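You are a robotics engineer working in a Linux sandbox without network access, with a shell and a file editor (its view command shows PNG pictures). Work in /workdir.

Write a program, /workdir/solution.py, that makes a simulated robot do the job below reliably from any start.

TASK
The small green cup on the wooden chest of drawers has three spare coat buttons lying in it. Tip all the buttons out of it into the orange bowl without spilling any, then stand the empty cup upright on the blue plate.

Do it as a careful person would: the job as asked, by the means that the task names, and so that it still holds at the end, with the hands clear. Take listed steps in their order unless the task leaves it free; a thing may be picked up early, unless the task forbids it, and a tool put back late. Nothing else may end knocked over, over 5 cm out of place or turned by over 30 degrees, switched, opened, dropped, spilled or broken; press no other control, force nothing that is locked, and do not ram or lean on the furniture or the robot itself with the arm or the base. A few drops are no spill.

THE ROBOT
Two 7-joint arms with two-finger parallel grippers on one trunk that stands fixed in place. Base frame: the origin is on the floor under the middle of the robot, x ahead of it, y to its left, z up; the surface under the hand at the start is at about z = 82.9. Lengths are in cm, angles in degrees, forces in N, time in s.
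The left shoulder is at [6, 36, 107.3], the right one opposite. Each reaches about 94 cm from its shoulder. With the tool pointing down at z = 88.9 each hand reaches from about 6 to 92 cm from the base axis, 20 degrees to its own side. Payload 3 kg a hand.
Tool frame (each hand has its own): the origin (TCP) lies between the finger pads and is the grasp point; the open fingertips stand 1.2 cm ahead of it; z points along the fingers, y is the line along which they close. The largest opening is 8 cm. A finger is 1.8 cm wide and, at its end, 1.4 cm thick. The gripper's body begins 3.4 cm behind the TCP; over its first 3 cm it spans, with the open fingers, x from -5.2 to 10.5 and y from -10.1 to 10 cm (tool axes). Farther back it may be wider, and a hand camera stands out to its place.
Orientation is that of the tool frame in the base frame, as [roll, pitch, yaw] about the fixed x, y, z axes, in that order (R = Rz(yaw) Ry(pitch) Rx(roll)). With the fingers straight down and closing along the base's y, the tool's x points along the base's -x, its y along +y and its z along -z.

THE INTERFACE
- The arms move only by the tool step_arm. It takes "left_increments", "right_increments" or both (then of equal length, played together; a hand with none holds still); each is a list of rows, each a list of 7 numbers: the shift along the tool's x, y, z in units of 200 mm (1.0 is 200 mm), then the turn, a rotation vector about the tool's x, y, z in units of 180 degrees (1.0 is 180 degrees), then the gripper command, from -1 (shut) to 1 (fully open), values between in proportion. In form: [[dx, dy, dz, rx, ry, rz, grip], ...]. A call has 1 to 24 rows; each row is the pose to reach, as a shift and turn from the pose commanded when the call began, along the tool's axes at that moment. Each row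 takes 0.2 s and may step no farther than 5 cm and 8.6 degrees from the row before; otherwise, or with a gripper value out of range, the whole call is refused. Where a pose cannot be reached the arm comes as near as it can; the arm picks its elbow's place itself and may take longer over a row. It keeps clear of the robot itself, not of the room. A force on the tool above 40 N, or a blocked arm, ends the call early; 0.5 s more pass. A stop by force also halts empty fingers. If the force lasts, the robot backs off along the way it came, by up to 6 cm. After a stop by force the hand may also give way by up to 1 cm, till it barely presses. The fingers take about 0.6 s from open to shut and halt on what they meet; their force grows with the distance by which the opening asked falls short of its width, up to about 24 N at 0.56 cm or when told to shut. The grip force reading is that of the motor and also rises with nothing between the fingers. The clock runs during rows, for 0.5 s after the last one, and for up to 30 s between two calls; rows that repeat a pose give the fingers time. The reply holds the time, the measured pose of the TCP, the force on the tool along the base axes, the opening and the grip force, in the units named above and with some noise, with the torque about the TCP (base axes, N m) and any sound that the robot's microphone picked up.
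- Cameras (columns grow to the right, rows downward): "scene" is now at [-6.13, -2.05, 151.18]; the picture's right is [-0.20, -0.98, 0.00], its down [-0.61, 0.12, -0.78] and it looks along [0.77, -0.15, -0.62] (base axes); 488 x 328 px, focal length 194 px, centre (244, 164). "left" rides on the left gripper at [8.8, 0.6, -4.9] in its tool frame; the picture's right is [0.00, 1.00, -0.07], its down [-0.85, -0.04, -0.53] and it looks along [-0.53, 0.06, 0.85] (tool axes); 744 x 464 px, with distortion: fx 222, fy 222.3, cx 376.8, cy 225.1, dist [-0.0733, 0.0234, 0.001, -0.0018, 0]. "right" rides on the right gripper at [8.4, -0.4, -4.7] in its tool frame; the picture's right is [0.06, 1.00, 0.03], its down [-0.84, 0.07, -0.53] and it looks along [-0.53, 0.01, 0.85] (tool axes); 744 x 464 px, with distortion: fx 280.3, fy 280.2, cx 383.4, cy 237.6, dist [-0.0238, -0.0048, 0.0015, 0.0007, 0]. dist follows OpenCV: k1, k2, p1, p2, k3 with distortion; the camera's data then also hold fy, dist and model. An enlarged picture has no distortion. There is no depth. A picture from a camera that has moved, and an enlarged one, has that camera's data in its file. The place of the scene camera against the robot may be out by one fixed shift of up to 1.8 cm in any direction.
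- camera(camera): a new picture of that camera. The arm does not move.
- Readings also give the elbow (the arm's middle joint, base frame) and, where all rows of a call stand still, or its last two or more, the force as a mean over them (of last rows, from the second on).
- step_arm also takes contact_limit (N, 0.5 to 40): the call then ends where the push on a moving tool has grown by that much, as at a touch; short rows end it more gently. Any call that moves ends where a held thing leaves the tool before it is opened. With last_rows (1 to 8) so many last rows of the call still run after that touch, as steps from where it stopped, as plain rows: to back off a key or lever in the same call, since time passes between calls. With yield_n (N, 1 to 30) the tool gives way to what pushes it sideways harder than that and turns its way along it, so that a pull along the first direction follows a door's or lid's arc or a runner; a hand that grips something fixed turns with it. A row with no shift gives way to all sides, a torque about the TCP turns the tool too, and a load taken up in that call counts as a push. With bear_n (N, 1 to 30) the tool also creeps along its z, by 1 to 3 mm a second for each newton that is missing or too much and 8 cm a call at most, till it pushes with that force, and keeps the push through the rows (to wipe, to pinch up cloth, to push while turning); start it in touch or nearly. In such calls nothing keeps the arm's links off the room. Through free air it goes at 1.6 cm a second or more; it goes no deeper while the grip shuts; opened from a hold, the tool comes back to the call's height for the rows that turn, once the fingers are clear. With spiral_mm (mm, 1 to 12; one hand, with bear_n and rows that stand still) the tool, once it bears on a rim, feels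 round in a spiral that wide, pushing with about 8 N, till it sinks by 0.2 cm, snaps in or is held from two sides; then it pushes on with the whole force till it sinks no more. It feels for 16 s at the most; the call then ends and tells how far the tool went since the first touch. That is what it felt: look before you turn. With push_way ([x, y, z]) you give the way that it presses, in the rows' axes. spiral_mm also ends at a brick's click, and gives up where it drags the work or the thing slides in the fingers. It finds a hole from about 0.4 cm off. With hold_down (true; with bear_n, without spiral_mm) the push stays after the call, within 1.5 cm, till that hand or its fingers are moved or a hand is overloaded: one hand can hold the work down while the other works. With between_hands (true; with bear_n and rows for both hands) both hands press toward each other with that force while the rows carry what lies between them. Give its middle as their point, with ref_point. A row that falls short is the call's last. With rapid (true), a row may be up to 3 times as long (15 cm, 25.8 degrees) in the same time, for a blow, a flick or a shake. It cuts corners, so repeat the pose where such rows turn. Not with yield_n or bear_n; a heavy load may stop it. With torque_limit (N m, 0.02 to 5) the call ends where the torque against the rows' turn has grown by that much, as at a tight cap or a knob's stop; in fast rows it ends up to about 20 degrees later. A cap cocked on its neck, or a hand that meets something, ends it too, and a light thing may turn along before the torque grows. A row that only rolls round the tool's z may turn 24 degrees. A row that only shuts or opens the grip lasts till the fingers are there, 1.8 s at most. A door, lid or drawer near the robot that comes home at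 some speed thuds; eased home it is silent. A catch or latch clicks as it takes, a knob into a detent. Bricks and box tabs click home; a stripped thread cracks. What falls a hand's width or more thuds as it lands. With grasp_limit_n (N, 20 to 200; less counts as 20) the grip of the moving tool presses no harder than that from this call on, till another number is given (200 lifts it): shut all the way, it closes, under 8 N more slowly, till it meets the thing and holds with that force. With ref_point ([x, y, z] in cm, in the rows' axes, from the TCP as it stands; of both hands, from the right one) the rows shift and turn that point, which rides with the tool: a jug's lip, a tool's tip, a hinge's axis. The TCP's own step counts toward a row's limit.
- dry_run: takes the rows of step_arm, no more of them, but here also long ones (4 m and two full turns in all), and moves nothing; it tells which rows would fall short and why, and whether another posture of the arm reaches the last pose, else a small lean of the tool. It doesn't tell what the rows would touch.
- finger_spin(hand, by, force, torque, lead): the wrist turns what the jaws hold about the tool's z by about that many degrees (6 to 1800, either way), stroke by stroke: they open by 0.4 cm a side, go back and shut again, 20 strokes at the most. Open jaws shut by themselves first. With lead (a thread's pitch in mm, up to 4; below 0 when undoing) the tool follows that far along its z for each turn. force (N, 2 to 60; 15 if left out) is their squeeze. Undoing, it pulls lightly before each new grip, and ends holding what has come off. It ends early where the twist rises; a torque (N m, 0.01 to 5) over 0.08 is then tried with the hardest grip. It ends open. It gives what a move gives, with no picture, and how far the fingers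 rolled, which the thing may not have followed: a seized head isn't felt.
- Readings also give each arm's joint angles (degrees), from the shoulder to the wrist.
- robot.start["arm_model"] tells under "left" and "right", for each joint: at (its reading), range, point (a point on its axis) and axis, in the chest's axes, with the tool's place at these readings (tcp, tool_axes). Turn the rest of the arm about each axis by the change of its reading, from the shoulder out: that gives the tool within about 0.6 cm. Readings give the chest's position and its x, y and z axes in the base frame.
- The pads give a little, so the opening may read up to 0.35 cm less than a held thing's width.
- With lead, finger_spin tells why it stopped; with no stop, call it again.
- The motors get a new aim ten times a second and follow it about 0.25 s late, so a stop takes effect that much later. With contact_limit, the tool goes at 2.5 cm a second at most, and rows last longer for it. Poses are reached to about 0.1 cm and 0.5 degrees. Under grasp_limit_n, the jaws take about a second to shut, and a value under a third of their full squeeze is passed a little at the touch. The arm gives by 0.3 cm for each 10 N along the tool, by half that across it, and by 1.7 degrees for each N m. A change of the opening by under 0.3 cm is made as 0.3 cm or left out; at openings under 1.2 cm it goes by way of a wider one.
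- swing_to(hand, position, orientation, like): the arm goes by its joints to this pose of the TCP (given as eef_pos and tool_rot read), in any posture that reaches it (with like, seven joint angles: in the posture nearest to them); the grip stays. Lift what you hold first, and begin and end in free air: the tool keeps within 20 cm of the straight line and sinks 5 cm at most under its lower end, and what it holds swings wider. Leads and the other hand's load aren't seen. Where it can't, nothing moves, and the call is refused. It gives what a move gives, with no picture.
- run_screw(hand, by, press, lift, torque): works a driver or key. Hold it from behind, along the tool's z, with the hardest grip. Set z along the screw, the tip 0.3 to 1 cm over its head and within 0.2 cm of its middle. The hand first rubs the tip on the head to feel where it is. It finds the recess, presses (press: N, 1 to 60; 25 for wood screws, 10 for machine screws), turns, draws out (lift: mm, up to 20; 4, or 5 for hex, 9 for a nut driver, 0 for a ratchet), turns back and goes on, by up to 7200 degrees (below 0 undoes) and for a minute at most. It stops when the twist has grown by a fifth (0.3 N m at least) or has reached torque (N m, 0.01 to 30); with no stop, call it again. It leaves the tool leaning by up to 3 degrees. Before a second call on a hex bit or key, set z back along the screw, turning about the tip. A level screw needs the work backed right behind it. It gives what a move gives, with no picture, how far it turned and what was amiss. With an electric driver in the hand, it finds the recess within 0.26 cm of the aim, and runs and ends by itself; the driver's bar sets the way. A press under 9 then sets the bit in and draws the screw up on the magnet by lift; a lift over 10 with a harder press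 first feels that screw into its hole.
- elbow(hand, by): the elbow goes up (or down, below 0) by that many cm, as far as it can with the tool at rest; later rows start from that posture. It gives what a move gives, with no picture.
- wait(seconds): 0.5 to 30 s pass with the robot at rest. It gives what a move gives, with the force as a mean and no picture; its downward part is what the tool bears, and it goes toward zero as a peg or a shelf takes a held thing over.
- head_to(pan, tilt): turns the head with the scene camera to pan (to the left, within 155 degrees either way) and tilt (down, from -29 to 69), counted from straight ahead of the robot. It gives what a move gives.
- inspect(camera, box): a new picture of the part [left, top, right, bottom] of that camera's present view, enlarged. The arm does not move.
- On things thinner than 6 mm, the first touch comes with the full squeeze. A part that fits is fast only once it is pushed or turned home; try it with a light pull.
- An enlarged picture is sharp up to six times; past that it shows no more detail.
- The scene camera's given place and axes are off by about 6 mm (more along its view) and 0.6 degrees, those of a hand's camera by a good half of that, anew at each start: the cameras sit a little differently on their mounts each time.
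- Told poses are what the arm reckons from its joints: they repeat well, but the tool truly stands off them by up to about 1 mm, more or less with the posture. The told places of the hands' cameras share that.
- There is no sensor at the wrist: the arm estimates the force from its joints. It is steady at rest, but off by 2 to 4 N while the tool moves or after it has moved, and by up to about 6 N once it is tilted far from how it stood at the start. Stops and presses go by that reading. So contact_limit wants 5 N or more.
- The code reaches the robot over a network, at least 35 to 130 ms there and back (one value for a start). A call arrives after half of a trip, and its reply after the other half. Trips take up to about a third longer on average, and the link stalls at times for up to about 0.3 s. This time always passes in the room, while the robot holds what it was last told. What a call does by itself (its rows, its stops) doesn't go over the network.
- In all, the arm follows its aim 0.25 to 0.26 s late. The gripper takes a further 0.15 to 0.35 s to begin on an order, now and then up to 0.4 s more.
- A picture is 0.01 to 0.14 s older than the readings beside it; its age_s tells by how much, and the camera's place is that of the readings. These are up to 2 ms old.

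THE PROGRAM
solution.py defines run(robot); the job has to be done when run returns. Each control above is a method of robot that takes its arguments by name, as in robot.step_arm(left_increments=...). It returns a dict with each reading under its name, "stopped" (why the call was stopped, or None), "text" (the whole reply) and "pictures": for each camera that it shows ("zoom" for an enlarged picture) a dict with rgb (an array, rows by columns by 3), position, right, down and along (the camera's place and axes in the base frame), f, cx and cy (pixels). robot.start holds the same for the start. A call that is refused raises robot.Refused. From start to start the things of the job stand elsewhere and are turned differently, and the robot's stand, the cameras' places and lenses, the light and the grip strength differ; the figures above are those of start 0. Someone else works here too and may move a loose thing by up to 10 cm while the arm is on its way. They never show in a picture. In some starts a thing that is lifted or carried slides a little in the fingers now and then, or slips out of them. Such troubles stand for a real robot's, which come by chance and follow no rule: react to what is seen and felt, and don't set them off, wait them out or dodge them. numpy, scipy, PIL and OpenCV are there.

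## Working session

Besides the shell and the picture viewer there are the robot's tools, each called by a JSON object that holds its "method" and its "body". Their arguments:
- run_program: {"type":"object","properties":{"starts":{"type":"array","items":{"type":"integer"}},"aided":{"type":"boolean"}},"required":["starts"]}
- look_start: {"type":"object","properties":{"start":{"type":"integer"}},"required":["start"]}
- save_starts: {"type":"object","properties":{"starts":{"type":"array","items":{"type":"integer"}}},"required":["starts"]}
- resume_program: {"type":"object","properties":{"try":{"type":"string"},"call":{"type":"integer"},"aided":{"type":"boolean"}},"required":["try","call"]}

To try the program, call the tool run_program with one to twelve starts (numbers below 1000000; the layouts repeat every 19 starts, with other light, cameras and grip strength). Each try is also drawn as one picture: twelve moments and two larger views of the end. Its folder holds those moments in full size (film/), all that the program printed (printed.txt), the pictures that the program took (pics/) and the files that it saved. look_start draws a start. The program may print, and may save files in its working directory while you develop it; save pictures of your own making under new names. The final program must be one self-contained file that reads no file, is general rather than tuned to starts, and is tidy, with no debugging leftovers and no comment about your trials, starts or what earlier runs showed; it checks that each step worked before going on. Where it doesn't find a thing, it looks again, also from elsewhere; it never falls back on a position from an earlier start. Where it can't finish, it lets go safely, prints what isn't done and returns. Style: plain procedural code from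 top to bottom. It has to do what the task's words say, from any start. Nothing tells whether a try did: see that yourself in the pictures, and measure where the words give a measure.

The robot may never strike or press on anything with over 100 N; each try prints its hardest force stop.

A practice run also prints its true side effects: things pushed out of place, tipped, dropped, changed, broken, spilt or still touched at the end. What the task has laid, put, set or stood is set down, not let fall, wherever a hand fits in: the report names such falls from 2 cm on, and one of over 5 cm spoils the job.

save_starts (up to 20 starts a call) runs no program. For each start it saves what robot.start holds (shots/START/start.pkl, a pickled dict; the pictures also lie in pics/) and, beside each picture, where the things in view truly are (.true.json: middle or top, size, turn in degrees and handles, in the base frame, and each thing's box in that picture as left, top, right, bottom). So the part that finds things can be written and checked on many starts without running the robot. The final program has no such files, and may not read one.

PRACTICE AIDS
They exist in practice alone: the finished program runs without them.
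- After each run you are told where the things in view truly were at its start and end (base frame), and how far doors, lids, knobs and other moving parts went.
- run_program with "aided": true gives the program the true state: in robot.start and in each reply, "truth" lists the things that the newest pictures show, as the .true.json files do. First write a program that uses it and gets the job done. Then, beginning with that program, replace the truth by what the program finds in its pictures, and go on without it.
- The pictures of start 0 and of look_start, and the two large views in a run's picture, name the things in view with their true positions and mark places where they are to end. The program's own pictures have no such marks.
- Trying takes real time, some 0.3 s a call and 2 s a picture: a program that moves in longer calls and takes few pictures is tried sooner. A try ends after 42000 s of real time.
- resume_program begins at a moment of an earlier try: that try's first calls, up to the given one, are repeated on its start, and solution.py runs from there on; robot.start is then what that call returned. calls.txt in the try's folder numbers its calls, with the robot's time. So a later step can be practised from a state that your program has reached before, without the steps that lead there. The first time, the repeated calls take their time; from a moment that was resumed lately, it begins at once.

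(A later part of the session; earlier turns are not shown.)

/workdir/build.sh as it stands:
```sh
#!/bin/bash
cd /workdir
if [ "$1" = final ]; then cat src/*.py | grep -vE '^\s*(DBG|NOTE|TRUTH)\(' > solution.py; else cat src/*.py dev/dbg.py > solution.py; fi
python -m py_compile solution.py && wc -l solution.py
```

```bash
cd /workdir && sed -n 420,860p solution.py
```

```text
    raise RuntimeError("it cannot be made out how the cup stands or lies")


def held_cup_shift(picture, pose, rings, spread):
    """The cup in the fingers: (share of its edge that shows, how far it is off this pose along its own axes)."""
    def points(x):
        return pose[0] + (rings + spread * x) @ pose[1].T

    fits = [fit_outline(picture, outline, points, 3) for outline in green_outlines(picture)
            if encloses(picture, outline, points(np.zeros(3)).mean(axis=0))]
    share, x = max(fits + [(0.0, np.zeros(3))], key=lambda fit: fit[0])
    return share, spread * x * (share > 0.4)


def count_buttons(picture, bowl):
    """Lay button-sized discs, which may overlap, over whatever is dark or coloured on the bowl's white floor."""
    steps = np.arange(-6, 6.01, 0.1)
    grid = np.stack(np.meshgrid(steps, steps, [1.2], indexing="ij"), axis=-1)[:, :, 0]
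    radius, height = ROUGH_SIZE["bowl"]
    rays = picture["position"] - bowl - grid
    through_rim = grid + rays * (height - 1.2) / rays[..., 2:]
    colours, seen = sample(picture, np.dstack([picture[k] for k in ("red", "yellow", "light")]), bowl + grid)
    floor = seen & (norm(through_rim[..., :2], axis=-1) < radius - 1) & (norm(grid[..., :2], axis=-1) < 5)
    if not floor.any():
        return 0
    change = colours - np.median(colours[floor], axis=0)
    marked = floor & ((norm(change[..., :2], axis=-1) > 0.3) | (change[..., 2] < -0.7))
    marked = ndimage.binary_opening(marked, iterations=2).astype(np.float32)
    disc = (norm(grid[48:-48, 48:-48, :2], axis=-1) < BUTTON_RADIUS).astype(np.float32)
    fits = cv2.filter2D(marked, -1, disc / disc.sum()) > 0.75
    count = 0
    while True:
        gain = cv2.filter2D(marked, -1, disc / disc.sum()) * fits
        if gain.max() < 0.18:
            return count
        count += 1
        marked[norm(grid - grid.reshape(-1, 3)[gain.argmax()], axis=-1) < BUTTON_RADIUS + 0.15] = 0


# ---------------------------------------------------------------- the map of the chest's top

def remember_view(job, picture):
    """Keep a hand camera's picture with masks of what looks like the top's wood and what is black."""
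    around = np.concatenate([job[name] + circle(ROUGH_SIZE[name][0] + gap)
                             for name in ROUGH_SIZE for gap in (2, 4, 6)])
    colours = np.dstack([picture[k] for k in ("red", "yellow", "light")])
    values, seen = sample(picture, colours, around)
    values = values[seen & (values[:, 0] > 0.15)]
    if len(values) < 30:
        return
    red, yellow, light = usual = np.median(values, axis=0)
    brighter = (colours - usual).sum(axis=-1)
    reddish = picture["red"] > 0.5 * red
    wood = reddish & (picture["light"] < light + 0.6) & (picture["yellow"] < yellow + 0.4) & (brighter > -1)
    wood = cv2.erode(cv2.medianBlur(wood.astype(np.uint8), 3), np.ones((3, 3))) > 0
    job["views"].append(dict(picture, wood=wood, black=~reddish & (brighter < 0.1)))


def any_view_shows(job, kind, points):
    return np.any([shows(view, view[kind], points) for view in job["views"]], axis=0)


def cells(rows, columns):
    return np.stack(np.meshgrid(np.arange(rows), np.arange(columns), [0.0], indexing="ij"), -1)[:, :, 0]


def largest_patch(mask):
    labels, count = ndimage.label(mask)
    if count == 0:
        raise RuntimeError("the top of the chest is not in view")
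    return labels == np.bincount(labels[mask]).argmax()


def find_back_edge(job):
    """The frame of a 1 cm grid on the top whose row 80 lies along the back edge, by the wall."""
    middle = np.append(np.mean([job[name][:2] for name in ROUGH_SIZE], axis=0), job["top"])
    points = middle + cells(121, 121) - [60, 60, 0]
    wood = largest_patch(ndimage.binary_opening(any_view_shows(job, "wood", points), np.ones((3, 3))))
    rim = points[wood & ~ndimage.binary_erosion(wood)] - middle
    yaws = yaw_of(middle) + np.arange(-70, 70, 0.5)
    depths = rim[norm(rim, axis=1) < 55] @ heading(yaws).T
    farthest = np.percentile(depths, 98, axis=0)
    best = (depths > farthest - 1.2).sum(axis=0).argmax()
    axes = turned(yaws[best])
    return middle + axes @ [farthest[best] - 80, -90, 0], axes


def map_room(job, pictures):
    """Space is free where a camera looks through it onto bare wood; the rest may hold something."""
    for picture in pictures:
        remember_view(job, picture)
    origin, axes = find_back_edge(job)
    points = origin + cells(81, 181) @ axes.T
    wood = any_view_shows(job, "wood", points)
    sprawl = 1.2 * abs(job["side"])
    footprints = [(job["cup"], 4.5 + sprawl), (job["cup"] + 5 * heading(job["handle"]), 2.8 + sprawl),
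                  (job["bowl"], 8.5), (job["plate"], 11.5)]
    known = np.any([norm((points - foot)[..., :2], axis=-1) < r for foot, r in footprints], axis=0)
    across = largest_patch((wood | known)[45:78].mean(axis=0) > 0.25)
    overhead = [v for v in job["views"] if dot(v["position"] - origin, axes[:, 0]) > 35] or job["views"]
    wooden, seen = np.moveaxis([sample(v, v["wood"], points[:, across]) for v in overhead], 1, 0)
    solid = ((wooden | known[:, across]) & seen).sum(axis=(0, 2)) > 0.45 * seen.sum(axis=(0, 2))
    solid[60:] = True
    top = np.outer(largest_patch(solid), across)
    inland = ndimage.distance_transform_edt(top) - ndimage.distance_transform_edt(~top)
    top = ndimage.binary_erosion(top)
    top[79:] = False
    covered = top & ~wood & ~known
    free = any_view_shows(job, "wood", points[covered][:, None] + np.arange(33)[:, None] * UP)
    free[:, 30:] = True
    heights = np.zeros(top.shape)
    heights[covered] = (free[:, :-2] & free[:, 1:-1] & free[:, 2:]).argmax(axis=1)
    heights[-1, 0] = 1
    black = ndimage.binary_closing(covered & any_view_shows(job, "black", points), np.ones((3, 3)))
    depth = ndimage.distance_transform_edt(black)
    if depth.max() > 5.5:    # the wide black foot of a table lamp, whose shade the map cannot show
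        job["lamp"] = points.reshape(-1, 3)[depth.argmax()]
    job["room"] = {"origin": origin, "axes": axes, "inland": inland,
                   "distance": ndimage.distance_transform_edt(np.arange(45) >= heights[..., None]) - 0.7,
                   "spots": points[::3, ::3][ndimage.distance_transform_edt(top)[::3, ::3] > 7]}


# ---------------------------------------------------------------- planning

def cup_balls(scale):
    """Balls round the cup in its own frame; the last seven are the handle."""
    body = [(*(point + z * UP), 0.8) for z in (0.7, 3.25, 5.8) for point in circle(2.4, 10)]
    handle = [(x, 0, 3.7 + z, 0.55) for x, z in zip((4.2, 5.3, 6.1, 6.45, 6.1, 5.3, 4.2),
                                                   (1.65, 1.55, 0.9, 0, -0.9, -1.55, -1.65))]
    return scale * np.array(body + handle)


def resting_pose(job):
    return cup_pose(job["cup"], job["handle"], job["side"])


def hold_for(job, hand, yaw, lean):
    """The pads on either side of the cup's axis, as deep as palm and camera allow; yaw counts from the handle."""
    radius, height = job["scale"] * np.array(ROUGH_SIZE["cup"])
    slant, rotation, balls = np.radians(np.abs(lean)), leaning(yaw, lean), job[hand]["balls"]
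    depth = np.minimum(3.0, (3.05 + PAD - radius * np.sin(slant)) / np.cos(slant))
    lowest = (rotation[..., 2, :] @ (balls[:, :3] - PAD * UP).T - balls[:, 3]).min(axis=-1)
    return np.maximum(height - depth, 1.0 - lowest)[..., None] * UP - PAD * rotation[..., 2], rotation


def handle_cost(job, hand, holds):
    """The cost of the hand's coming close to the cup's handle in these holds."""
    balls, handle = job[hand]["balls"], cup_balls(job["scale"])[-7:]
    middles = holds[0][:, None] + balls[:, :3] @ holds[1].transpose(0, 2, 1)
    gaps = norm(middles[:, :, None] - handle[:, :3], axis=-1) - balls[:, 3:] - handle[:, 3]
    return shortfall(gaps.min(axis=(1, 2)), 0.7, 1.5)


def distance_to_things(job, points, columns):
    """Distance to the mapped things, the wall, the dishes and more columns (foot, radius, from, to)."""
    room = job["room"]
    local = np.moveaxis((points - room["origin"]) @ room["axes"], -1, 0)
    distance = ndimage.map_coordinates(room["distance"], local, order=1, mode="nearest")
    distance = np.minimum(distance, 78.5 - local[0])
    columns = columns + [(job["bowl"], 7.1, -9, 6.1), (job["plate"], 9.6, -9, 2.2)]
    if "lamp" in job:
        columns += [(job["lamp"], 7, 0, 40), (job["lamp"], 17, 38, 70)]
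    for foot, radius, low, high in columns:
        aside = np.hypot(points[..., 0] - foot[0], points[..., 1] - foot[1]) - radius
        beyond = abs(local[2] - (low + high) / 2) - (high - low) / 2
        outside = np.hypot(np.maximum(aside, 0), np.maximum(beyond, 0))
        distance = np.minimum(distance, outside + np.minimum(np.maximum(aside, beyond), 0))
    return distance


def distance_to_edge(job, points):
    """How far points lie within the top's front and side edges."""
    local = np.moveaxis((points - job["room"]["origin"]) @ job["room"]["axes"], -1, 0)
    return ndimage.map_coordinates(job["room"]["inland"], local[:2], order=1, mode="nearest")


def shortfall(value, least, ample):
    """0 where a margin is ample, rising to 4 at the least that will do, and 100 or more below that."""
    lack = np.maximum(ample - value, 0) / (ample - least)
    return np.where(lack > 1, 100 * lack, 4 * lack ** 2)


def strain(job, hand, poses, hold=None, standing_cup=False):
    """How awkward tool poses are for the arm and how near to things; 100 or more where they won't do."""
    arm = job[hand]
    stance = posture(arm, poses)
    joints = stance["joints"]
    play = np.minimum(joints - arm["range"][:, 0], arm["range"][:, 1] - joints).min(axis=-1)
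    cost = shortfall(stance["slack"], 1.0, 2.5) + shortfall(play, 6, 22) + shortfall(joints[..., 5], 12, 28)
    able = cost < 100
    balls = arm["balls"]
    if hold is not None:
        cup = cup_balls(job["scale"])
        balls = np.r_[balls, np.c_[(cup[:, :3] - hold[0]) @ hold[1], cup[:, 3]]]
    back, aside, thick = np.array([(0, 0, 6.8), (0, 8, 6.8), (8, 8.5, 6), (16, 5, 6.5), (25, 0, 8)]).T
    wrist, fore, bulge = (stance[k][able][:, None] for k in ("wrist", "fore", "bulge"))
    middles = np.concatenate([poses[0][able][:, None] + balls[:, :3] @ poses[1][able].transpose(0, 2, 1),
                              wrist - back[:, None] * fore + aside[:, None] * bulge], axis=1)
    radii = np.r_[balls[:, 3], thick]
    columns = [(rest_pose(job, OTHER[hand])[0] - [8, 0, 0], 17, 32, 75)]
    if standing_cup:
        rim = job["cup"][2] - job["top"] + 6.5
        columns += [(job["cup"], 3.2, -9, rim), (job["cup"] + 5.3 * heading(job["handle"]), 1.7, -9, rim)]
    gaps = np.minimum(distance_to_things(job, middles, columns) - radii,
                      2.5 * (middles[..., 2] - job["top"] - radii))
    cost[able] += shortfall(gaps.min(axis=1), 0.6, 2.5)
    if hold is not None:
        cost += 0.04 * np.maximum(13 - distance_to_edge(job, poses[0]), 0) ** 2
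    return np.where(able, cost, 1000 + cost)


def access_cost(job, hand, grasps):
    """The strain at and just above a standing cup, and a little more if something hangs over the arm."""
    low, hover, high = (strain(job, hand, raised(grasps, by)) for by in (0, HOVER + 1, 18))
    return np.maximum(low, hover) + 1.5 * ((high > 100) & (high < 1000))


def rest_pose(job, hand):
    """Out of the other arm's way and off the wall, with the camera on the dishes."""
    place, room = np.array([46.0, -40.0 * INWARD[hand], job["top"] + 40]), job["room"]
    place -= max(dot(place - room["origin"], room["axes"][:, 0]) - 56, 0) * room["axes"][:, 0]
    return place, leaning(yaw_of((job["bowl"] + job["plate"]) / 2 - place), 15.0)


def joint_travel(job, hand, poses, origin):
    return abs(posture(job[hand], poses)["joints"] - posture(job[hand], origin)["joints"]).sum(axis=-1)


def ways_across(job, hand, a, b):
    """(cost, path) for a swing by the joints, and for straight and bent lines that turn either way."""
    arm, hump = job[hand], np.sin(np.linspace(0, np.pi, 40))[:, None] * job["room"]["axes"][:, 0]
    yield 0.0, pose_at(arm, np.linspace(posture(arm, a)["joints"], posture(arm, b)["joints"], 40))
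    for long_way, bend in zip(*combinations((0, 1), (0, -8, 8, -16))):
        places, rotations = line(a, b, 40, long_way)
        yield 1.5 * long_way + 0.04 * abs(bend), (places + bend * hump, rotations)


def find_route(job, hand, start, goal, hold=None):
    """(cost, paths) to a level, across and on to the goal. A held cup stays low and, where it can, upright."""
    best, (low, high) = (np.inf, None), sorted([start[0][2], goal[0][2]])
    levels = np.unique(np.maximum(job["top"] + np.array([0, 11, 14, 17, 21, 26, 33, 40]), low))
    for floor, ceiling in [(z, max(z, high)) for z in levels] + [(z, z) for z in levels[levels < high - 5]]:
        detour = 1.0 * (ceiling < high) + 0.01 * max(ceiling - high, 0)
        if hold is not None:
            detour += np.polyval([0.03, 0.2, 0], max(ceiling - high, 0))
        if detour >= best[0]:
            continue
        a, b = (raised(end, np.clip(end[0][2], floor, ceiling) - end[0][2]) for end in (start, goal))
        extras, crossings = zip(*ways_across(job, hand, a, b))
        routes = [[line(start, a), crossing, line(b, goal)] for crossing in crossings]
        poses = tuple(np.array([np.concatenate([leg[k] for leg in route]) for route in routes]) for k in (0, 1))
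        costs = strain(job, hand, poses, hold, standing_cup=hold is None)
        easing = (np.diff(costs, prepend=np.inf) <= 1e-6) & ((costs < 100) | (norm(poses[0] - start[0], axis=-1) < 5))
        costs[:, :-1][np.minimum.accumulate(easing[:, :-1], axis=1)] = 0    # a tight place may be left
        costs = costs.max(axis=1) + extras + detour
        if hold is not None:
            tilts = tilt_of(poses, hold)
            needed = np.maximum(tilts[:, 0], tilts[:, -1])
            costs += shortfall(needed - tilts.max(axis=1), np.clip(needed - 90, -25, -2), 0)
        if costs.min() < best[0]:
            best = (costs.min(), routes[costs.argmin()])
    return best


def choose(job, hand, start, goals, costs, hold=None):
    """Of the cheapest goals, the best one with its route: (cost, index, paths)."""
    best = (np.inf, None, None)
    costs = costs + 0.004 * joint_travel(job, hand, goals, start)
    ranks = costs.copy()
    for _ in range(8):
        index = ranks.argmin()
        if ranks[index] > min(best[0] - 0.7, 100):
            break
        cost, paths = find_route(job, hand, start, part(goals, index), hold)
        if cost >= 100:    # goals like this one are likely blocked too
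            ranks += 2.0 * (joint_travel(job, hand, goals, part(goals, index)) < 90)
        elif cost + costs[index] < min(best[0], 100):
            best = (cost + costs[index], index, paths)
        ranks[index] = np.inf
    return best


def viewpoints(job, hand, target, height, hold):
    """Tool poses that look down on the target, and their costs. A held cup hides half of the picture."""
    arm, (best_pitch, leeway) = job[hand], (-32, 7.0) if hold is None else (-6, 3.5)
    yaw, lean, back = combinations(YAWS, best_pitch + np.array([0, -10, 10]), np.arange(0, 31, 2.5))
    rotations = leaning(yaw, lean)
    offsets = height * UP + back[:, None] * unit((arm["shoulder"] - target) * FLAT)
    poses = target + offsets - rotations @ arm["lens"][0], rotations
    pitch = np.degrees(np.arctan2(dot(-offsets, rotations[..., 0]), dot(-offsets, rotations[..., 2])))
    return poses, 0.3 * back + ((pitch - best_pitch) / leeway) ** 2 + strain(job, hand, poses, hold)


def tilt_of(poses, hold):
    return np.degrees(np.arccos(np.clip(poses[1][..., 2, :] @ hold[1][2], -1, 1)))


def pour_options(job, hand, hold, final_tilt):
    """(costs, paths) that turn the cup from upright to final_tilt with its lip low over the bowl."""
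    radius, height = job["scale"] * np.array(ROUGH_SIZE["cup"])
    mouth, axis = (height * UP - hold[0]) @ hold[1], hold[1][2]
    homeward = unit((job[hand]["shoulder"] - job["bowl"]) * FLAT)

    def over_bowl(rotations, offset, early_offset):
        """The buttons fly on a little, so the lip stays 2 cm short of the bowl's middle."""
        up = rotations @ axis
        tilt = np.degrees(np.arccos(np.clip(up[..., 2:], -1, 1)))
        beyond = radius * unit(up[..., 2:] * up - UP) + 2 * unit(up * FLAT)
        aim = (rotations @ mouth + np.minimum(tilt / 80, 1) * beyond) * FLAT
        return job["bowl"] - aim + offset + np.clip((100 - tilt) / 60, 0, 1) * early_offset

    short, yaw, roll, rise = combinations(range(4), np.arange(0, 360, 7.5), (-12, 0, 12), (7, 7.7, 8.4, 9.3, 10.5))
    ends = leaning(yaw, POUR_LEAN - final_tilt) @ turned(roll)
    offsets = np.outer(short, homeward) + np.outer(ROUGH_SIZE["bowl"][1] + rise, UP)
    extra = short ** 2 + 1.5 * (rise - 7) + 0.03 * abs(roll)
    costs = extra + strain(job, hand, (over_bowl(ends, offsets, 0), ends), hold)
    best_of_yaw = costs.reshape(-1, 15).argmin(axis=1) + np.arange(0, len(costs), 15)
    likely = [row[np.argsort(costs[row])[:14]] for row in best_of_yaw.reshape(4, -1)]
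    end, first_yaw, pull, lift = combinations(np.ravel(likely), YAWS, (0, 7), (0, 2))
    early_offsets = np.outer(pull, homeward) + np.outer(lift, UP)
    firsts = leaning(first_yaw, POUR_LEAN)
    turns = Rotation.from_matrix(ends[end] @ firsts.transpose(0, 2, 1)).as_rotvec()
    extra = extra[end] + 0.05 * pull + 0.3 * lift + 0.5 * norm(turns, axis=1)
    chosen = np.arange(len(end))
    for shares, keep in (([0.45], 700), ([0, 0.3, 0.6, 0.8], 160), (np.linspace(0, 1, 25), 40)):
        steps = turns[chosen, None] * np.array(shares)[:, None]
        rotations = Rotation.from_rotvec(steps.reshape(-1, 3)).as_matrix().reshape(len(chosen), -1, 3, 3)
        rotations = rotations @ firsts[chosen, None]
        paths = over_bowl(rotations, offsets[end[chosen], None], early_offsets[chosen, None]), rotations
        costs = extra[chosen] + strain(job, hand, paths, hold).max(axis=1)
        order = np.argsort(costs)[:keep]
        chosen = chosen[order]
    return costs[order], part(paths, order)


def choose_pour(job, hand, hold, start, final_tilt):
    """(cost, path of the tipping, paths to where it begins)."""
    costs, paths = pour_options(job, hand, hold, final_tilt)
    cost, index, route = choose(job, hand, start, part(paths, np.s_[:, 0]), costs, hold)
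    return cost, None if index is None else part(paths, index), route


def plate_stands(job):
    """Poses of the cup in the plate's well, and their costs."""
    shifts = np.r_[[np.zeros(3)], circle(1.0, 6)]
    index, yaw = combinations(np.arange(len(shifts)), YAWS)
    return (job["plate"] + shifts[index] + PLATE_FLOOR * UP, turned(yaw)), 1.5 * norm(shifts[index], axis=1)


def free_stands(job, taker=None, leans=LEANS, next_pose=None):
    """Poses of the cup on free spots of the top, and what it costs the taker to go on from each."""
    spots = job["room"]["spots"]
    spots = spots[distance_to_things(job, spots, []) > 6]
    index, yaw = combinations(np.arange(len(spots)), YAWS)
    stands = spots[index], turned(yaw)
    crowding = shortfall(distance_to_things(job, stands[0] + 6 * heading(yaw) + 2 * UP, []), 2, 4)
    if taker is None:
        return stands, crowding
    options = []
    for lean in leans:
        grasps = compose(stands, hold_for(job, taker, 0.0, np.array(lean)))
        costs = strain(job, taker, grasps) + 0.006 * joint_travel(job, taker, grasps, next_pose)
        handle = handle_cost(job, taker, hold_for(job, taker, YAWS, np.full(len(YAWS), lean)))
        options += [np.roll(costs.reshape(len(spots), -1), -k, axis=1).ravel() + handle[k]
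                    for k in range(len(YAWS))]
    return stands, crowding + np.min(options, axis=0)


def choose_stand(job, hand, hold, start, stands, costs):
    """Where to set the held cup down: (cost, paths to just above that place)."""
    usable = np.argsort(costs)[:1500]
    stands, costs = part(stands, usable), costs[usable]
    goals = compose(stands, hold)
    costs = costs + access_cost(job, hand, goals) + 0.02 * norm(goals[0] - start[0], axis=1)
    cost, _, paths = choose(job, hand, start, raised(goals, 4), costs, hold)
    return cost, paths


def handover_stands(job):
    """Free spots, with the cost of doing the rest of the job from each with the better hand."""
    stands, costs = free_stands(job)
    options = [costs + 1000]
    for hand in INWARD:
        for lean in (0, 20, POUR_LEAN) if job["poured"] else (POUR_LEAN,):
            hold = hold_for(job, hand, 0.0, np.array(lean))
            cost, pose = plate_cost(job, hand, hold)
            if not job["poured"]:
                pours, paths = pour_options(job, hand, hold, TILTS[0])
                cost, pose = pours[0] + min(cost, 2 * EXTRA_PICK), part(paths, (0, 0))
            if cost < 100:
                options.append(cost + free_stands(job, hand, (lean,), pose)[1])
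    return stands, np.min(options, axis=0) + EXTRA_PICK * (1 + job["handovers"])


def plate_cost(job, hand, hold):
    """The least strain with which this hold stands the cup on the plate, and the tool's pose then."""
    stands, costs = plate_stands(job)
    poses = compose(stands, hold)
    costs = costs + access_cost(job, hand, poses)
    return costs.min(), part(poses, costs.argmin())


def plan_pick(job):
    """How to take the cup: (hand, hold, whether that grasp serves for the next step of the job)."""
    yaw, lean = combinations(np.arange(0, 360, 7.5), RIGHTING_LEANS if job["side"] else LEANS)
    handover = handover_stands(job)
    best = (100, None)
    for hand in INWARD:
        holds = hold_for(job, hand, yaw, lean)
        grasps = compose(resting_pose(job), holds)
        failures = sum(norm(holds[1] - rotation, axis=(1, 2)) < 0.6 for rotation in job["tried"][hand])
        costs = handle_cost(job, hand, holds) + 1.5 * access_cost(job, hand, grasps) + failures ** 3
        order = np.argsort(costs + 0.001 * joint_travel(job, hand, grasps, rest_pose(job, hand)))
        sectors = np.c_[lean, yaw // np.where(lean == POUR_LEAN, 45, 180)]
        for i in order[np.sort(np.unique(sectors[order], axis=0, return_index=True)[1])]:
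            hold, start, plans = part(holds, i), raised(part(grasps, i), LIFT), [best]
            if costs[i] > best[0] - 1.5:
                break
            if find_route(job, hand, rest_pose(job, hand), raised(part(grasps, i), HOVER))[0] >= 100:
                continue
            if job["poured"]:
                cost = choose_stand(job, hand, hold, start, *plate_stands(job))[0]
                plans.append((costs[i] + cost, (hand, hold, True)))
            elif lean[i] == POUR_LEAN:
                cost = choose_pour(job, hand, hold, start, TILTS[0])[0]
                cost += min(plate_cost(job, hand, hold)[0], 2 * EXTRA_PICK)
                plans.append((costs[i] + cost, (hand, hold, True)))
            if costs[i] + handover[1].min() < min(plan[0] for plan in plans) - 1.5:
                cost = choose_stand(job, hand, hold, start, *handover)[0]
                plans.append((costs[i] + cost, (hand, hold, False)))
            best = min(plans, key=lambda plan: plan[0])
    if best[1] is None:
        raise RuntimeError("no clear way to take the cup and go on with it")
    return best[1]


# ---------------------------------------------------------------- moving

def now(job, hand):
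    return tool_pose(job["readings"], hand)
```

```bash
cd /workdir && sed -n 860,1248p solution.py
```

```text
def hold_of(job, hand):
    return job["hold"] if job["holder"] == hand else None


def take_readings(job, reply):
    """Keep a move's reply, make sure that a held cup is still there, and tell why the move was stopped."""
    job["readings"], hand = reply, job["holder"]
    if hand and abs(reply[hand + "_width"] - 2 * job["scale"] * ROUGH_SIZE["cup"][0]) > 0.8:
        job["holder"] = None
        raise RuntimeError("the cup is not between the fingers")
    return reply["stopped"]


def step_along(job, hand, path, **options):
    """Move the tool through a path, one row for each pose; returns why it was stopped, or None."""
    shifts, turns = compose(inverse(now(job, hand)), path)
    grip = np.full(len(shifts), SHUT if job["holder"] == hand else OPEN)
    rows = np.c_[shifts / 20, Rotation.from_matrix(turns).as_rotvec() / np.pi, grip]
    return take_readings(job, job["robot"].step_arm(**{hand + "_increments": rows.tolist()}, **options))


def glide(job, hand, goal, step, **options):
    """A short straight move in rows of that many cm."""
    count = int(np.clip(norm(goal[0] - now(job, hand)[0]) / step, 3, 23)) + 2
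    return step_along(job, hand, part(line(now(job, hand), goal, count), np.s_[1:]), **options)


def set_fingers(job, hand, holder):
    job["holder"] = holder
    glide(job, hand, now(job, hand), 1.0)


def creep(job, hand, joints):
    """Feel along the way of a swing that the robot's own planner won't make."""
    start = posture(job[hand], now(job, hand))["joints"]
    steps = np.linspace(start, joints, int(abs(joints - start).sum() / 2.8) + 2)[1:]
    for first in range(0, len(steps), 24):
        stopped = step_along(job, hand, pose_at(job[hand], steps[first:first + 24]), contact_limit=15)
        if stopped:
            return stopped
    return None


def swing(job, hand, joints):
    """Go to a posture by the joints; returns what kept the arm from it, or None."""
    place, rotation = pose_at(job[hand], joints)
    angles = Rotation.from_matrix(rotation).as_euler("xyz", degrees=True)
    try:
        stopped = take_readings(job, job["robot"].swing_to(hand=hand, position=place.tolist(),
                                                           orientation=angles.tolist(), like=joints.tolist()))
    except job["robot"].Refused:
        stopped = creep(job, hand, joints)
    return stopped or ("the arm fell short of its aim" if norm(now(job, hand)[0] - place) > 1.5 else None)


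def one_swing_will_do(arm, joints):
    """Whether turning all joints evenly from the first posture to the last keeps the hand on the path."""
    chord = joints[-1] - joints[0]
    shares = np.clip((joints - joints[0]) @ chord / max(chord @ chord, 1e-9), 0, 1)
    path, swung = pose_at(arm, joints), pose_at(arm, joints[0] + shares[:, None] * chord)
    errors = norm(swung[0] - path[0], axis=1) + 7 * norm(swung[1] - path[1], axis=(1, 2))
    return errors.max() < 1.0 and abs(chord).max() < 100


def follow(job, hand, paths):
    """Follow the paths in as few swings as will do; if the arm is stopped, it goes back the way it came."""
    joints = np.concatenate([posture(job[hand], path)["joints"] for path in paths])
    while len(joints) > 1:
        count = next(n for n in range(len(joints), 1, -1) if n == 2 or one_swing_will_do(job[hand], joints[:n]))
        hindrance = swing(job, hand, joints[count - 1])
        if hindrance:
            job["knocks"] += 1
            swing(job, hand, joints[0])
            raise RuntimeError(hindrance)
        joints = joints[count - 1:]


def go_to(job, hand, goal):
    cost, paths = find_route(job, hand, now(job, hand), goal, hold_of(job, hand))
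    if cost >= 100:
        raise RuntimeError("there is no clear way for the arm")
    follow(job, hand, paths)


def park(job, hand):
    if norm(now(job, hand)[0] - rest_pose(job, hand)[0]) > 4:
        go_to(job, hand, rest_pose(job, hand))


def look_from_above(job, hand, name, height):
    park(job, OTHER[hand])
    hold = hold_of(job, hand)
    paths = choose(job, hand, now(job, hand), *viewpoints(job, hand, job[name], height, hold), hold)[2]
    if paths is not None:
        follow(job, hand, paths)
    return take(job, hand)


# ---------------------------------------------------------------- looking the job over

def stands_on_plate(job):
    return not job["side"] and norm((job["cup"] - job["plate"])[:2]) < 3.0


def find_things(job):
    """Rough places of cup, bowl and plate; while one is missing, the head and hands look from elsewhere."""
    for pan in (None, 0, -35, 35):
        if pan is not None:
            take_readings(job, job["robot"].head_to(pan=pan, tilt=40))
            for hand, side in INWARD.items():
                place = spin(UP, pan / 3, np.array([42.0, -24.0 * side, 0.0])) + (job["top"] + 44) * UP
                follow(job, hand, [line(now(job, hand), (place, leaning(pan, 0.0)), 2)])
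        pictures = [take(job, camera) for camera in ("left", "right", "scene")]
        found = {name: locate(pictures, name, np.array([70.0, 0.0, job["top"]]), 90) for name in ROUGH_SIZE}
        missing = [name for name, place in found.items() if place is None]
        if not missing:
            job.update(found)
            job["cup"][2] += PLATE_FLOOR * stands_on_plate(job)
            return pictures
    raise RuntimeError("not found: " + ", ".join(missing))


def cup_views(job, pictures, tolerance, least_share):
    """The pictures that show the cup about where and how it is known to rest, each with the cup's outline."""
    sightings = [(picture, *find_cup(picture, job["cup"], 13, job["handle"], job["side"])) for picture in pictures]
    return [(picture, slopes) for picture, share, place, slopes, _ in sightings
            if share > least_share and norm(place - job["cup"]) < tolerance]


def measure_cup(job, views):
    """Refine the cup's place and handle with more views, and with them the height of the top."""
    if not views:
        raise RuntimeError("the cup does not show where it was seen before")
    job["cup views"] += views
    place, job["handle"], job["scale"] = fit_cup(job["cup views"], job["cup"], job["handle"], job["side"])
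    job["top"] += place[2] - job["cup"][2]
    job["bowl"][2] = job["plate"][2] = job["top"]
    job["cup"] = place
    if not job["side"]:
        job["handle"] = find_handle([picture for picture, _ in job["cup views"]], place)


def examine_cup(job, overhead, others):
    """Tell from above whether the cup stands or lies, and measure it."""
    picture = enlarge(job, overhead, job["cup"] + 3 * UP, 10)
    if find_cup(picture, job["cup"], 13)[0] < 0.75:
        job["cup"], job["handle"], job["side"] = find_lying_cup(picture, job["cup"])
        job["cup views"] = cup_views(job, others, 4.0, 0.6)
    measure_cup(job, cup_views(job, [picture], 2.5, 0.7))


def count_arrivals(job, picture):
    """Count the buttons in a picture of the bowl from above."""
    share, place = find_dish(picture, "bowl", job["bowl"], 12)
    bowl = place if share > 0.7 else job["bowl"]
    job["buttons"] = max(job["buttons"], count_buttons(enlarge(job, picture, bowl + UP, 6), bowl))


def survey(job):
    """Find the three things, look at each from above and map the top."""
    job.update({"views": [], "cup views": [], "handle": 0.0, "side": 0})
    *pictures, scene = find_things(job)
    measure_cup(job, cup_views(job, pictures, 4.0, 0.4))
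    map_room(job, pictures)
    for name in ("plate", "bowl", "cup"):
        picture = look_from_above(job, "left" if job[name][1] > 0 else "right", name, 42 - 5 * job["misses"])
        if name == "cup":
            examine_cup(job, picture, pictures)
        else:
            share, place = find_dish(picture, name, job[name], 14)
            if share < 0.5 or norm(place - job[name]) > 4.0:
                raise RuntimeError(f"the {name} is no longer where it was")
            job[name] = place
            job["cup views"] += cup_views(job, [picture], 3.0, 0.5)
        if name == "bowl" and job["poured"]:
            count_arrivals(job, picture)
        map_room(job, [picture])
    job["scene error"] = np.median([sight(scene, name, job[name], 6)[1] - job[name] for name in ROUGH_SIZE], axis=0)


def seems_moved(job, hand, name):
    """Look past the working arm: does wood show where the dish should be, or the dish elsewhere?"""
    radius, height = ROUGH_SIZE[name]
    for camera, foot in ((OTHER[hand], job[name]), ("scene", job[name] + job["scene error"])):
        picture = take(job, camera)
        bare = shows(picture, picture["red"] > 0.2, foot + circle(radius - 2) + height * UP).mean()
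        share, place = find_dish(picture, name, foot, 14)
        if bare > 0.13 or (share > 0.6 and norm(place - foot) > 2.1):
            return True
    return False


def find_again(job, hand, name):
    """Find a dish anew while the cup is in the hand; True if it has indeed been moved."""
    pictures = [look_from_above(job, hand, name, 34), take(job, OTHER[hand]), take(job, "scene")]
    before, place = job[name], locate(pictures, name, job[name], 15)
    if place is None:
        raise RuntimeError(f"the {name} is not in view")
    job[name] = place
    return norm(place - before) > 1.5


def update_hold(job, hand):
    """Look at the cup in the fingers and correct the hold; False if the cup no longer sits as it was taken."""
    cup = compose(now(job, hand), inverse(job["first hold"]))
    share, shift = held_cup_shift(take(job, hand), cup, job["held rings"], np.array([0.25, 0.25, 1.0]))
    job["hold"] = raised(job["first hold"], max(-shift[2], 0))
    return shift[2] > -0.7 and share > 0.55 * job["held share"]


def check_hold(job, hand):
    if not update_hold(job, hand):
        raise RuntimeError("the cup has slid in the fingers")


# ---------------------------------------------------------------- handling the cup

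def pick_up(job, hand, hold):
    park(job, OTHER[hand])
    go_to(job, hand, raised(compose(resting_pose(job), hold), HOVER))
    measure_cup(job, cup_views(job, [take(job, hand)], 2.0, 0.4))
    map_room(job, [])
    grasp = compose(resting_pose(job), hold)
    glide(job, hand, raised(grasp, 4.8), 1.0)
    glide(job, hand, grasp, 0.35, contact_limit=8)
    if norm(now(job, hand)[0] - grasp[0]) > 0.8:
        raise RuntimeError("the hand touched something on its way down to the cup")
    job["hold"] = job["first hold"] = hold
    set_fingers(job, hand, holder=hand)
    rings = cup_rings(job["scale"])
    job["held share"], shift = held_cup_shift(take(job, hand), compose(now(job, hand), inverse(hold)), rings, 0.4)
    job["held rings"] = rings + shift
    glide(job, hand, raised(now(job, hand), LIFT), 0.5)
    check_hold(job, hand)


def bring_over_bowl(job, hand, final_tilt):
    """Carry the cup to where the tipping begins; returns the path of the tipping."""
    unsure = True
    for _ in range(4):
        _, path, route = choose_pour(job, hand, job["hold"], now(job, hand), final_tilt)
        if route is None:
            break
        follow(job, hand, route)
        check_hold(job, hand)
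        if not (unsure and seems_moved(job, hand, "bowl")):
            return path
        unsure = find_again(job, hand, "bowl")
    return None


def pour(job, hand):
    """Tip the cup step by step and count what has arrived; if a button is missing, tip it farther."""
    for final_tilt in TILTS:
        path = bring_over_bowl(job, hand, final_tilt)
        if path is None:
            break
        tilts = tilt_of(path, job["hold"])
        follow(job, hand, [part(path, tilts < 97)])
        for step in np.flatnonzero(tilts >= 97):
            follow(job, hand, [part(path, [step - 1, step])])
        take_readings(job, job["robot"].wait(seconds=1.0))
        job["poured"] = True
        follow(job, hand, [part(part(path, tilts > 45), np.s_[::-1])])
        count_arrivals(job, look_from_above(job, hand, "bowl", 25))
        if job["buttons"] >= BUTTONS:
            break


def bring_to_stand(job, hand, stands, costs):
    _, route = choose_stand(job, hand, job["hold"], now(job, hand), stands, costs)
    if route is not None:
        follow(job, hand, route)
    return route is not None


def bring_over_plate(job, hand):
    unsure = True
    for _ in range(4):
        if not bring_to_stand(job, hand, *plate_stands(job)):
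            break
        if not (unsure and seems_moved(job, hand, "plate")):
            return True
        unsure = find_again(job, hand, "plate")
    return False


def height_of_cup(job, hand):
    return compose(now(job, hand), inverse(job["hold"]))[0][2] - job["top"]


def set_down(job, hand):
    """Lower the cup until it is felt to stand, then open the fingers."""
    if tilt_of(now(job, hand), job["hold"]) > 8:
        raise RuntimeError("the cup is not upright, so it cannot be let go here")
    update_hold(job, hand)
    landing = raised(now(job, hand), -height_of_cup(job, hand))
    if height_of_cup(job, hand) > 2.5:
        glide(job, hand, raised(landing, 2.2), 0.5, contact_limit=10)
    touched = glide(job, hand, raised(landing, -1.8), 0.2, contact_limit=6)
    if not touched:
        raise RuntimeError("the cup found no support")
    job["cup"], axes = compose(now(job, hand), inverse(job["hold"]))
    job["handle"], job["side"] = yaw_of(axes[:, 0]), 0
    set_fingers(job, hand, holder=None)


def handle_cup(job):
    """Take the cup once and do as much of the job as that grasp allows."""
    hand, hold, direct = plan_pick(job)
    job["tried"][hand].append(hold[1])
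    pick_up(job, hand, hold)
    if direct and not job["poured"]:
        pour(job, hand)
    if not (direct and job["poured"] and bring_over_plate(job, hand)):
        if not bring_to_stand(job, hand, *handover_stands(job)):
            raise RuntimeError("there is no spot from which to go on with the cup")
        job["handovers"] += 1
    set_down(job, hand)
    job["tried"][hand].pop()


# ---------------------------------------------------------------- the job

def attempt(step, job):
    try:
        step(job)
    except (RuntimeError, ValueError, job["robot"].Refused) as trouble:
        print("Trouble:", trouble)
        return False
    return True


def carry_back(job):
    """Bring the held cup over the place it was taken from, or else over a free spot."""
    hand = job["holder"]
    if norm(compose(now(job, hand), inverse(job["hold"]))[0] - job["cup"]) > LIFT + 1:
        if not bring_to_stand(job, hand, (job["cup"][None], turned(job["handle"])[None]), np.zeros(1)):
            bring_to_stand(job, hand, *free_stands(job))


def withdraw(job):
    """Put the cup down if it is still held, and draw both hands back."""
    if job["holder"]:
        attempt(carry_back, job)
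    if job["holder"]:
        set_down(job, job["holder"])
    for hand in INWARD:
        if job["readings"][hand + "_width"] < 7:
            set_fingers(job, hand, holder=None)
        if job["room"]:
            depth = job["cup"][2] + ROUGH_SIZE["cup"][1] + 5 - now(job, hand)[0][2]
            if depth > 1:
                glide(job, hand, raised(now(job, hand), depth), 1.2)
            park(job, hand)


def report(job, placed):
    if not job["poured"]:
        print("Not done: the buttons have not been tipped into the bowl.")
    elif job["buttons"] < BUTTONS:
        print(f"Not sure: the cup was tipped out, but only {job['buttons']} of {BUTTONS} buttons",
              "can be told apart in the bowl.")
    else:
        print(f"Done: all {BUTTONS} buttons lie in the bowl.")
    print("Done: the cup stands upright on the plate." if placed else "Not done: standing the cup on the plate.")
    if job["holder"]:
        print("Not done: letting go of the cup, which would fall here.")


def run(robot):
    """Look the things over, take the cup once, draw back; again, until a look shows that the job is done."""
    job = {"robot": robot, "readings": robot.start, "top": ROUGH_TOP, "room": None, "holder": None,
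           "poured": False, "buttons": 0, "handovers": 0, "knocks": 0, "misses": 0,
           "tried": {hand: [] for hand in INWARD}}
    job.update({hand: read_arm(robot.start, hand) for hand in INWARD})
    job["white"] = {camera: white_of(picture) for camera, picture in robot.start["pictures"].items()}
    for rounds_left in range(ROUNDS, -1, -1):
        surveyed = attempt(survey, job)
        job["misses"] = 0 if surveyed else job["misses"] + 1
        placed = surveyed and job["poured"] and stands_on_plate(job)
        if surveyed and rounds_left and not placed:
            attempt(handle_cup, job)
        withdrawn = attempt(withdraw, job) or (job["knocks"] < 2 and attempt(withdraw, job))
        if placed or not withdrawn or job["knocks"] >= 2 or job["misses"] >= 3:
            break
    report(job, placed)
```

```bash
cd /workdir && python - <<'E'
import re
p='src/3_plan.py'; s=open(p).read()
a='''    if best[1] is None:
        raise RuntimeError("no clear way to take the cup and go on with it")'''
assert a in s
s=s.replace(a,'''    if best[1] is None:
        job["dead ends"] += 1
        raise RuntimeError("no clear way to take the cup and go on with it")''')
open(p,'w').write(s)
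p='src/4_run.py'; s=open(p).read()
a='"knocks": 0, "misses": 0,'
assert a in s
s=s.replace(a,'"knocks": 0, "misses": 0, "dead ends": 0,')
a='job["knocks"] >= 2 or job["misses"] >= 3:'
assert a in s
s=s.replace(a,'job["knocks"] >= 2 or job["misses"] >= 3 or job["dead ends"] >= 4:')
open(p,'w').write(s)
E
./build.sh final && awk 'length>120' solution.py | head; tail -20 solution.py; python -m pyflakes solution.py 2>/dev/null; cp solution.py /tmp/solution_v3.py; cp -r src /tmp/src_v3
```

```text
1249 solution.py
        print("Not done: letting go of the cup, which would fall here.")


def run(robot):
    """Look the things over, take the cup once, draw back; again, until a look shows that the job is done."""
    job = {"robot": robot, "readings": robot.start, "top": ROUGH_TOP, "room": None, "holder": None,
           "poured": False, "buttons": 0, "handovers": 0, "knocks": 0, "misses": 0, "dead ends": 0,
           "tried": {hand: [] for hand in INWARD}}
    job.update({hand: read_arm(robot.start, hand) for hand in INWARD})
    job["white"] = {camera: white_of(picture) for camera, picture in robot.start["pictures"].items()}
    for rounds_left in range(ROUNDS, -1, -1):
        surveyed = attempt(survey, job)
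        job["misses"] = 0 if surveyed else job["misses"] + 1
        placed = surveyed and job["poured"] and stands_on_plate(job)
        if surveyed and rounds_left and not placed:
            attempt(handle_cup, job)
        withdrawn = attempt(withdraw, job) or (job["knocks"] < 2 and attempt(withdraw, job))
        if placed or not withdrawn or job["knocks"] >= 2 or job["misses"] >= 3 or job["dead ends"] >= 4:
            break
    report(job, placed)
```

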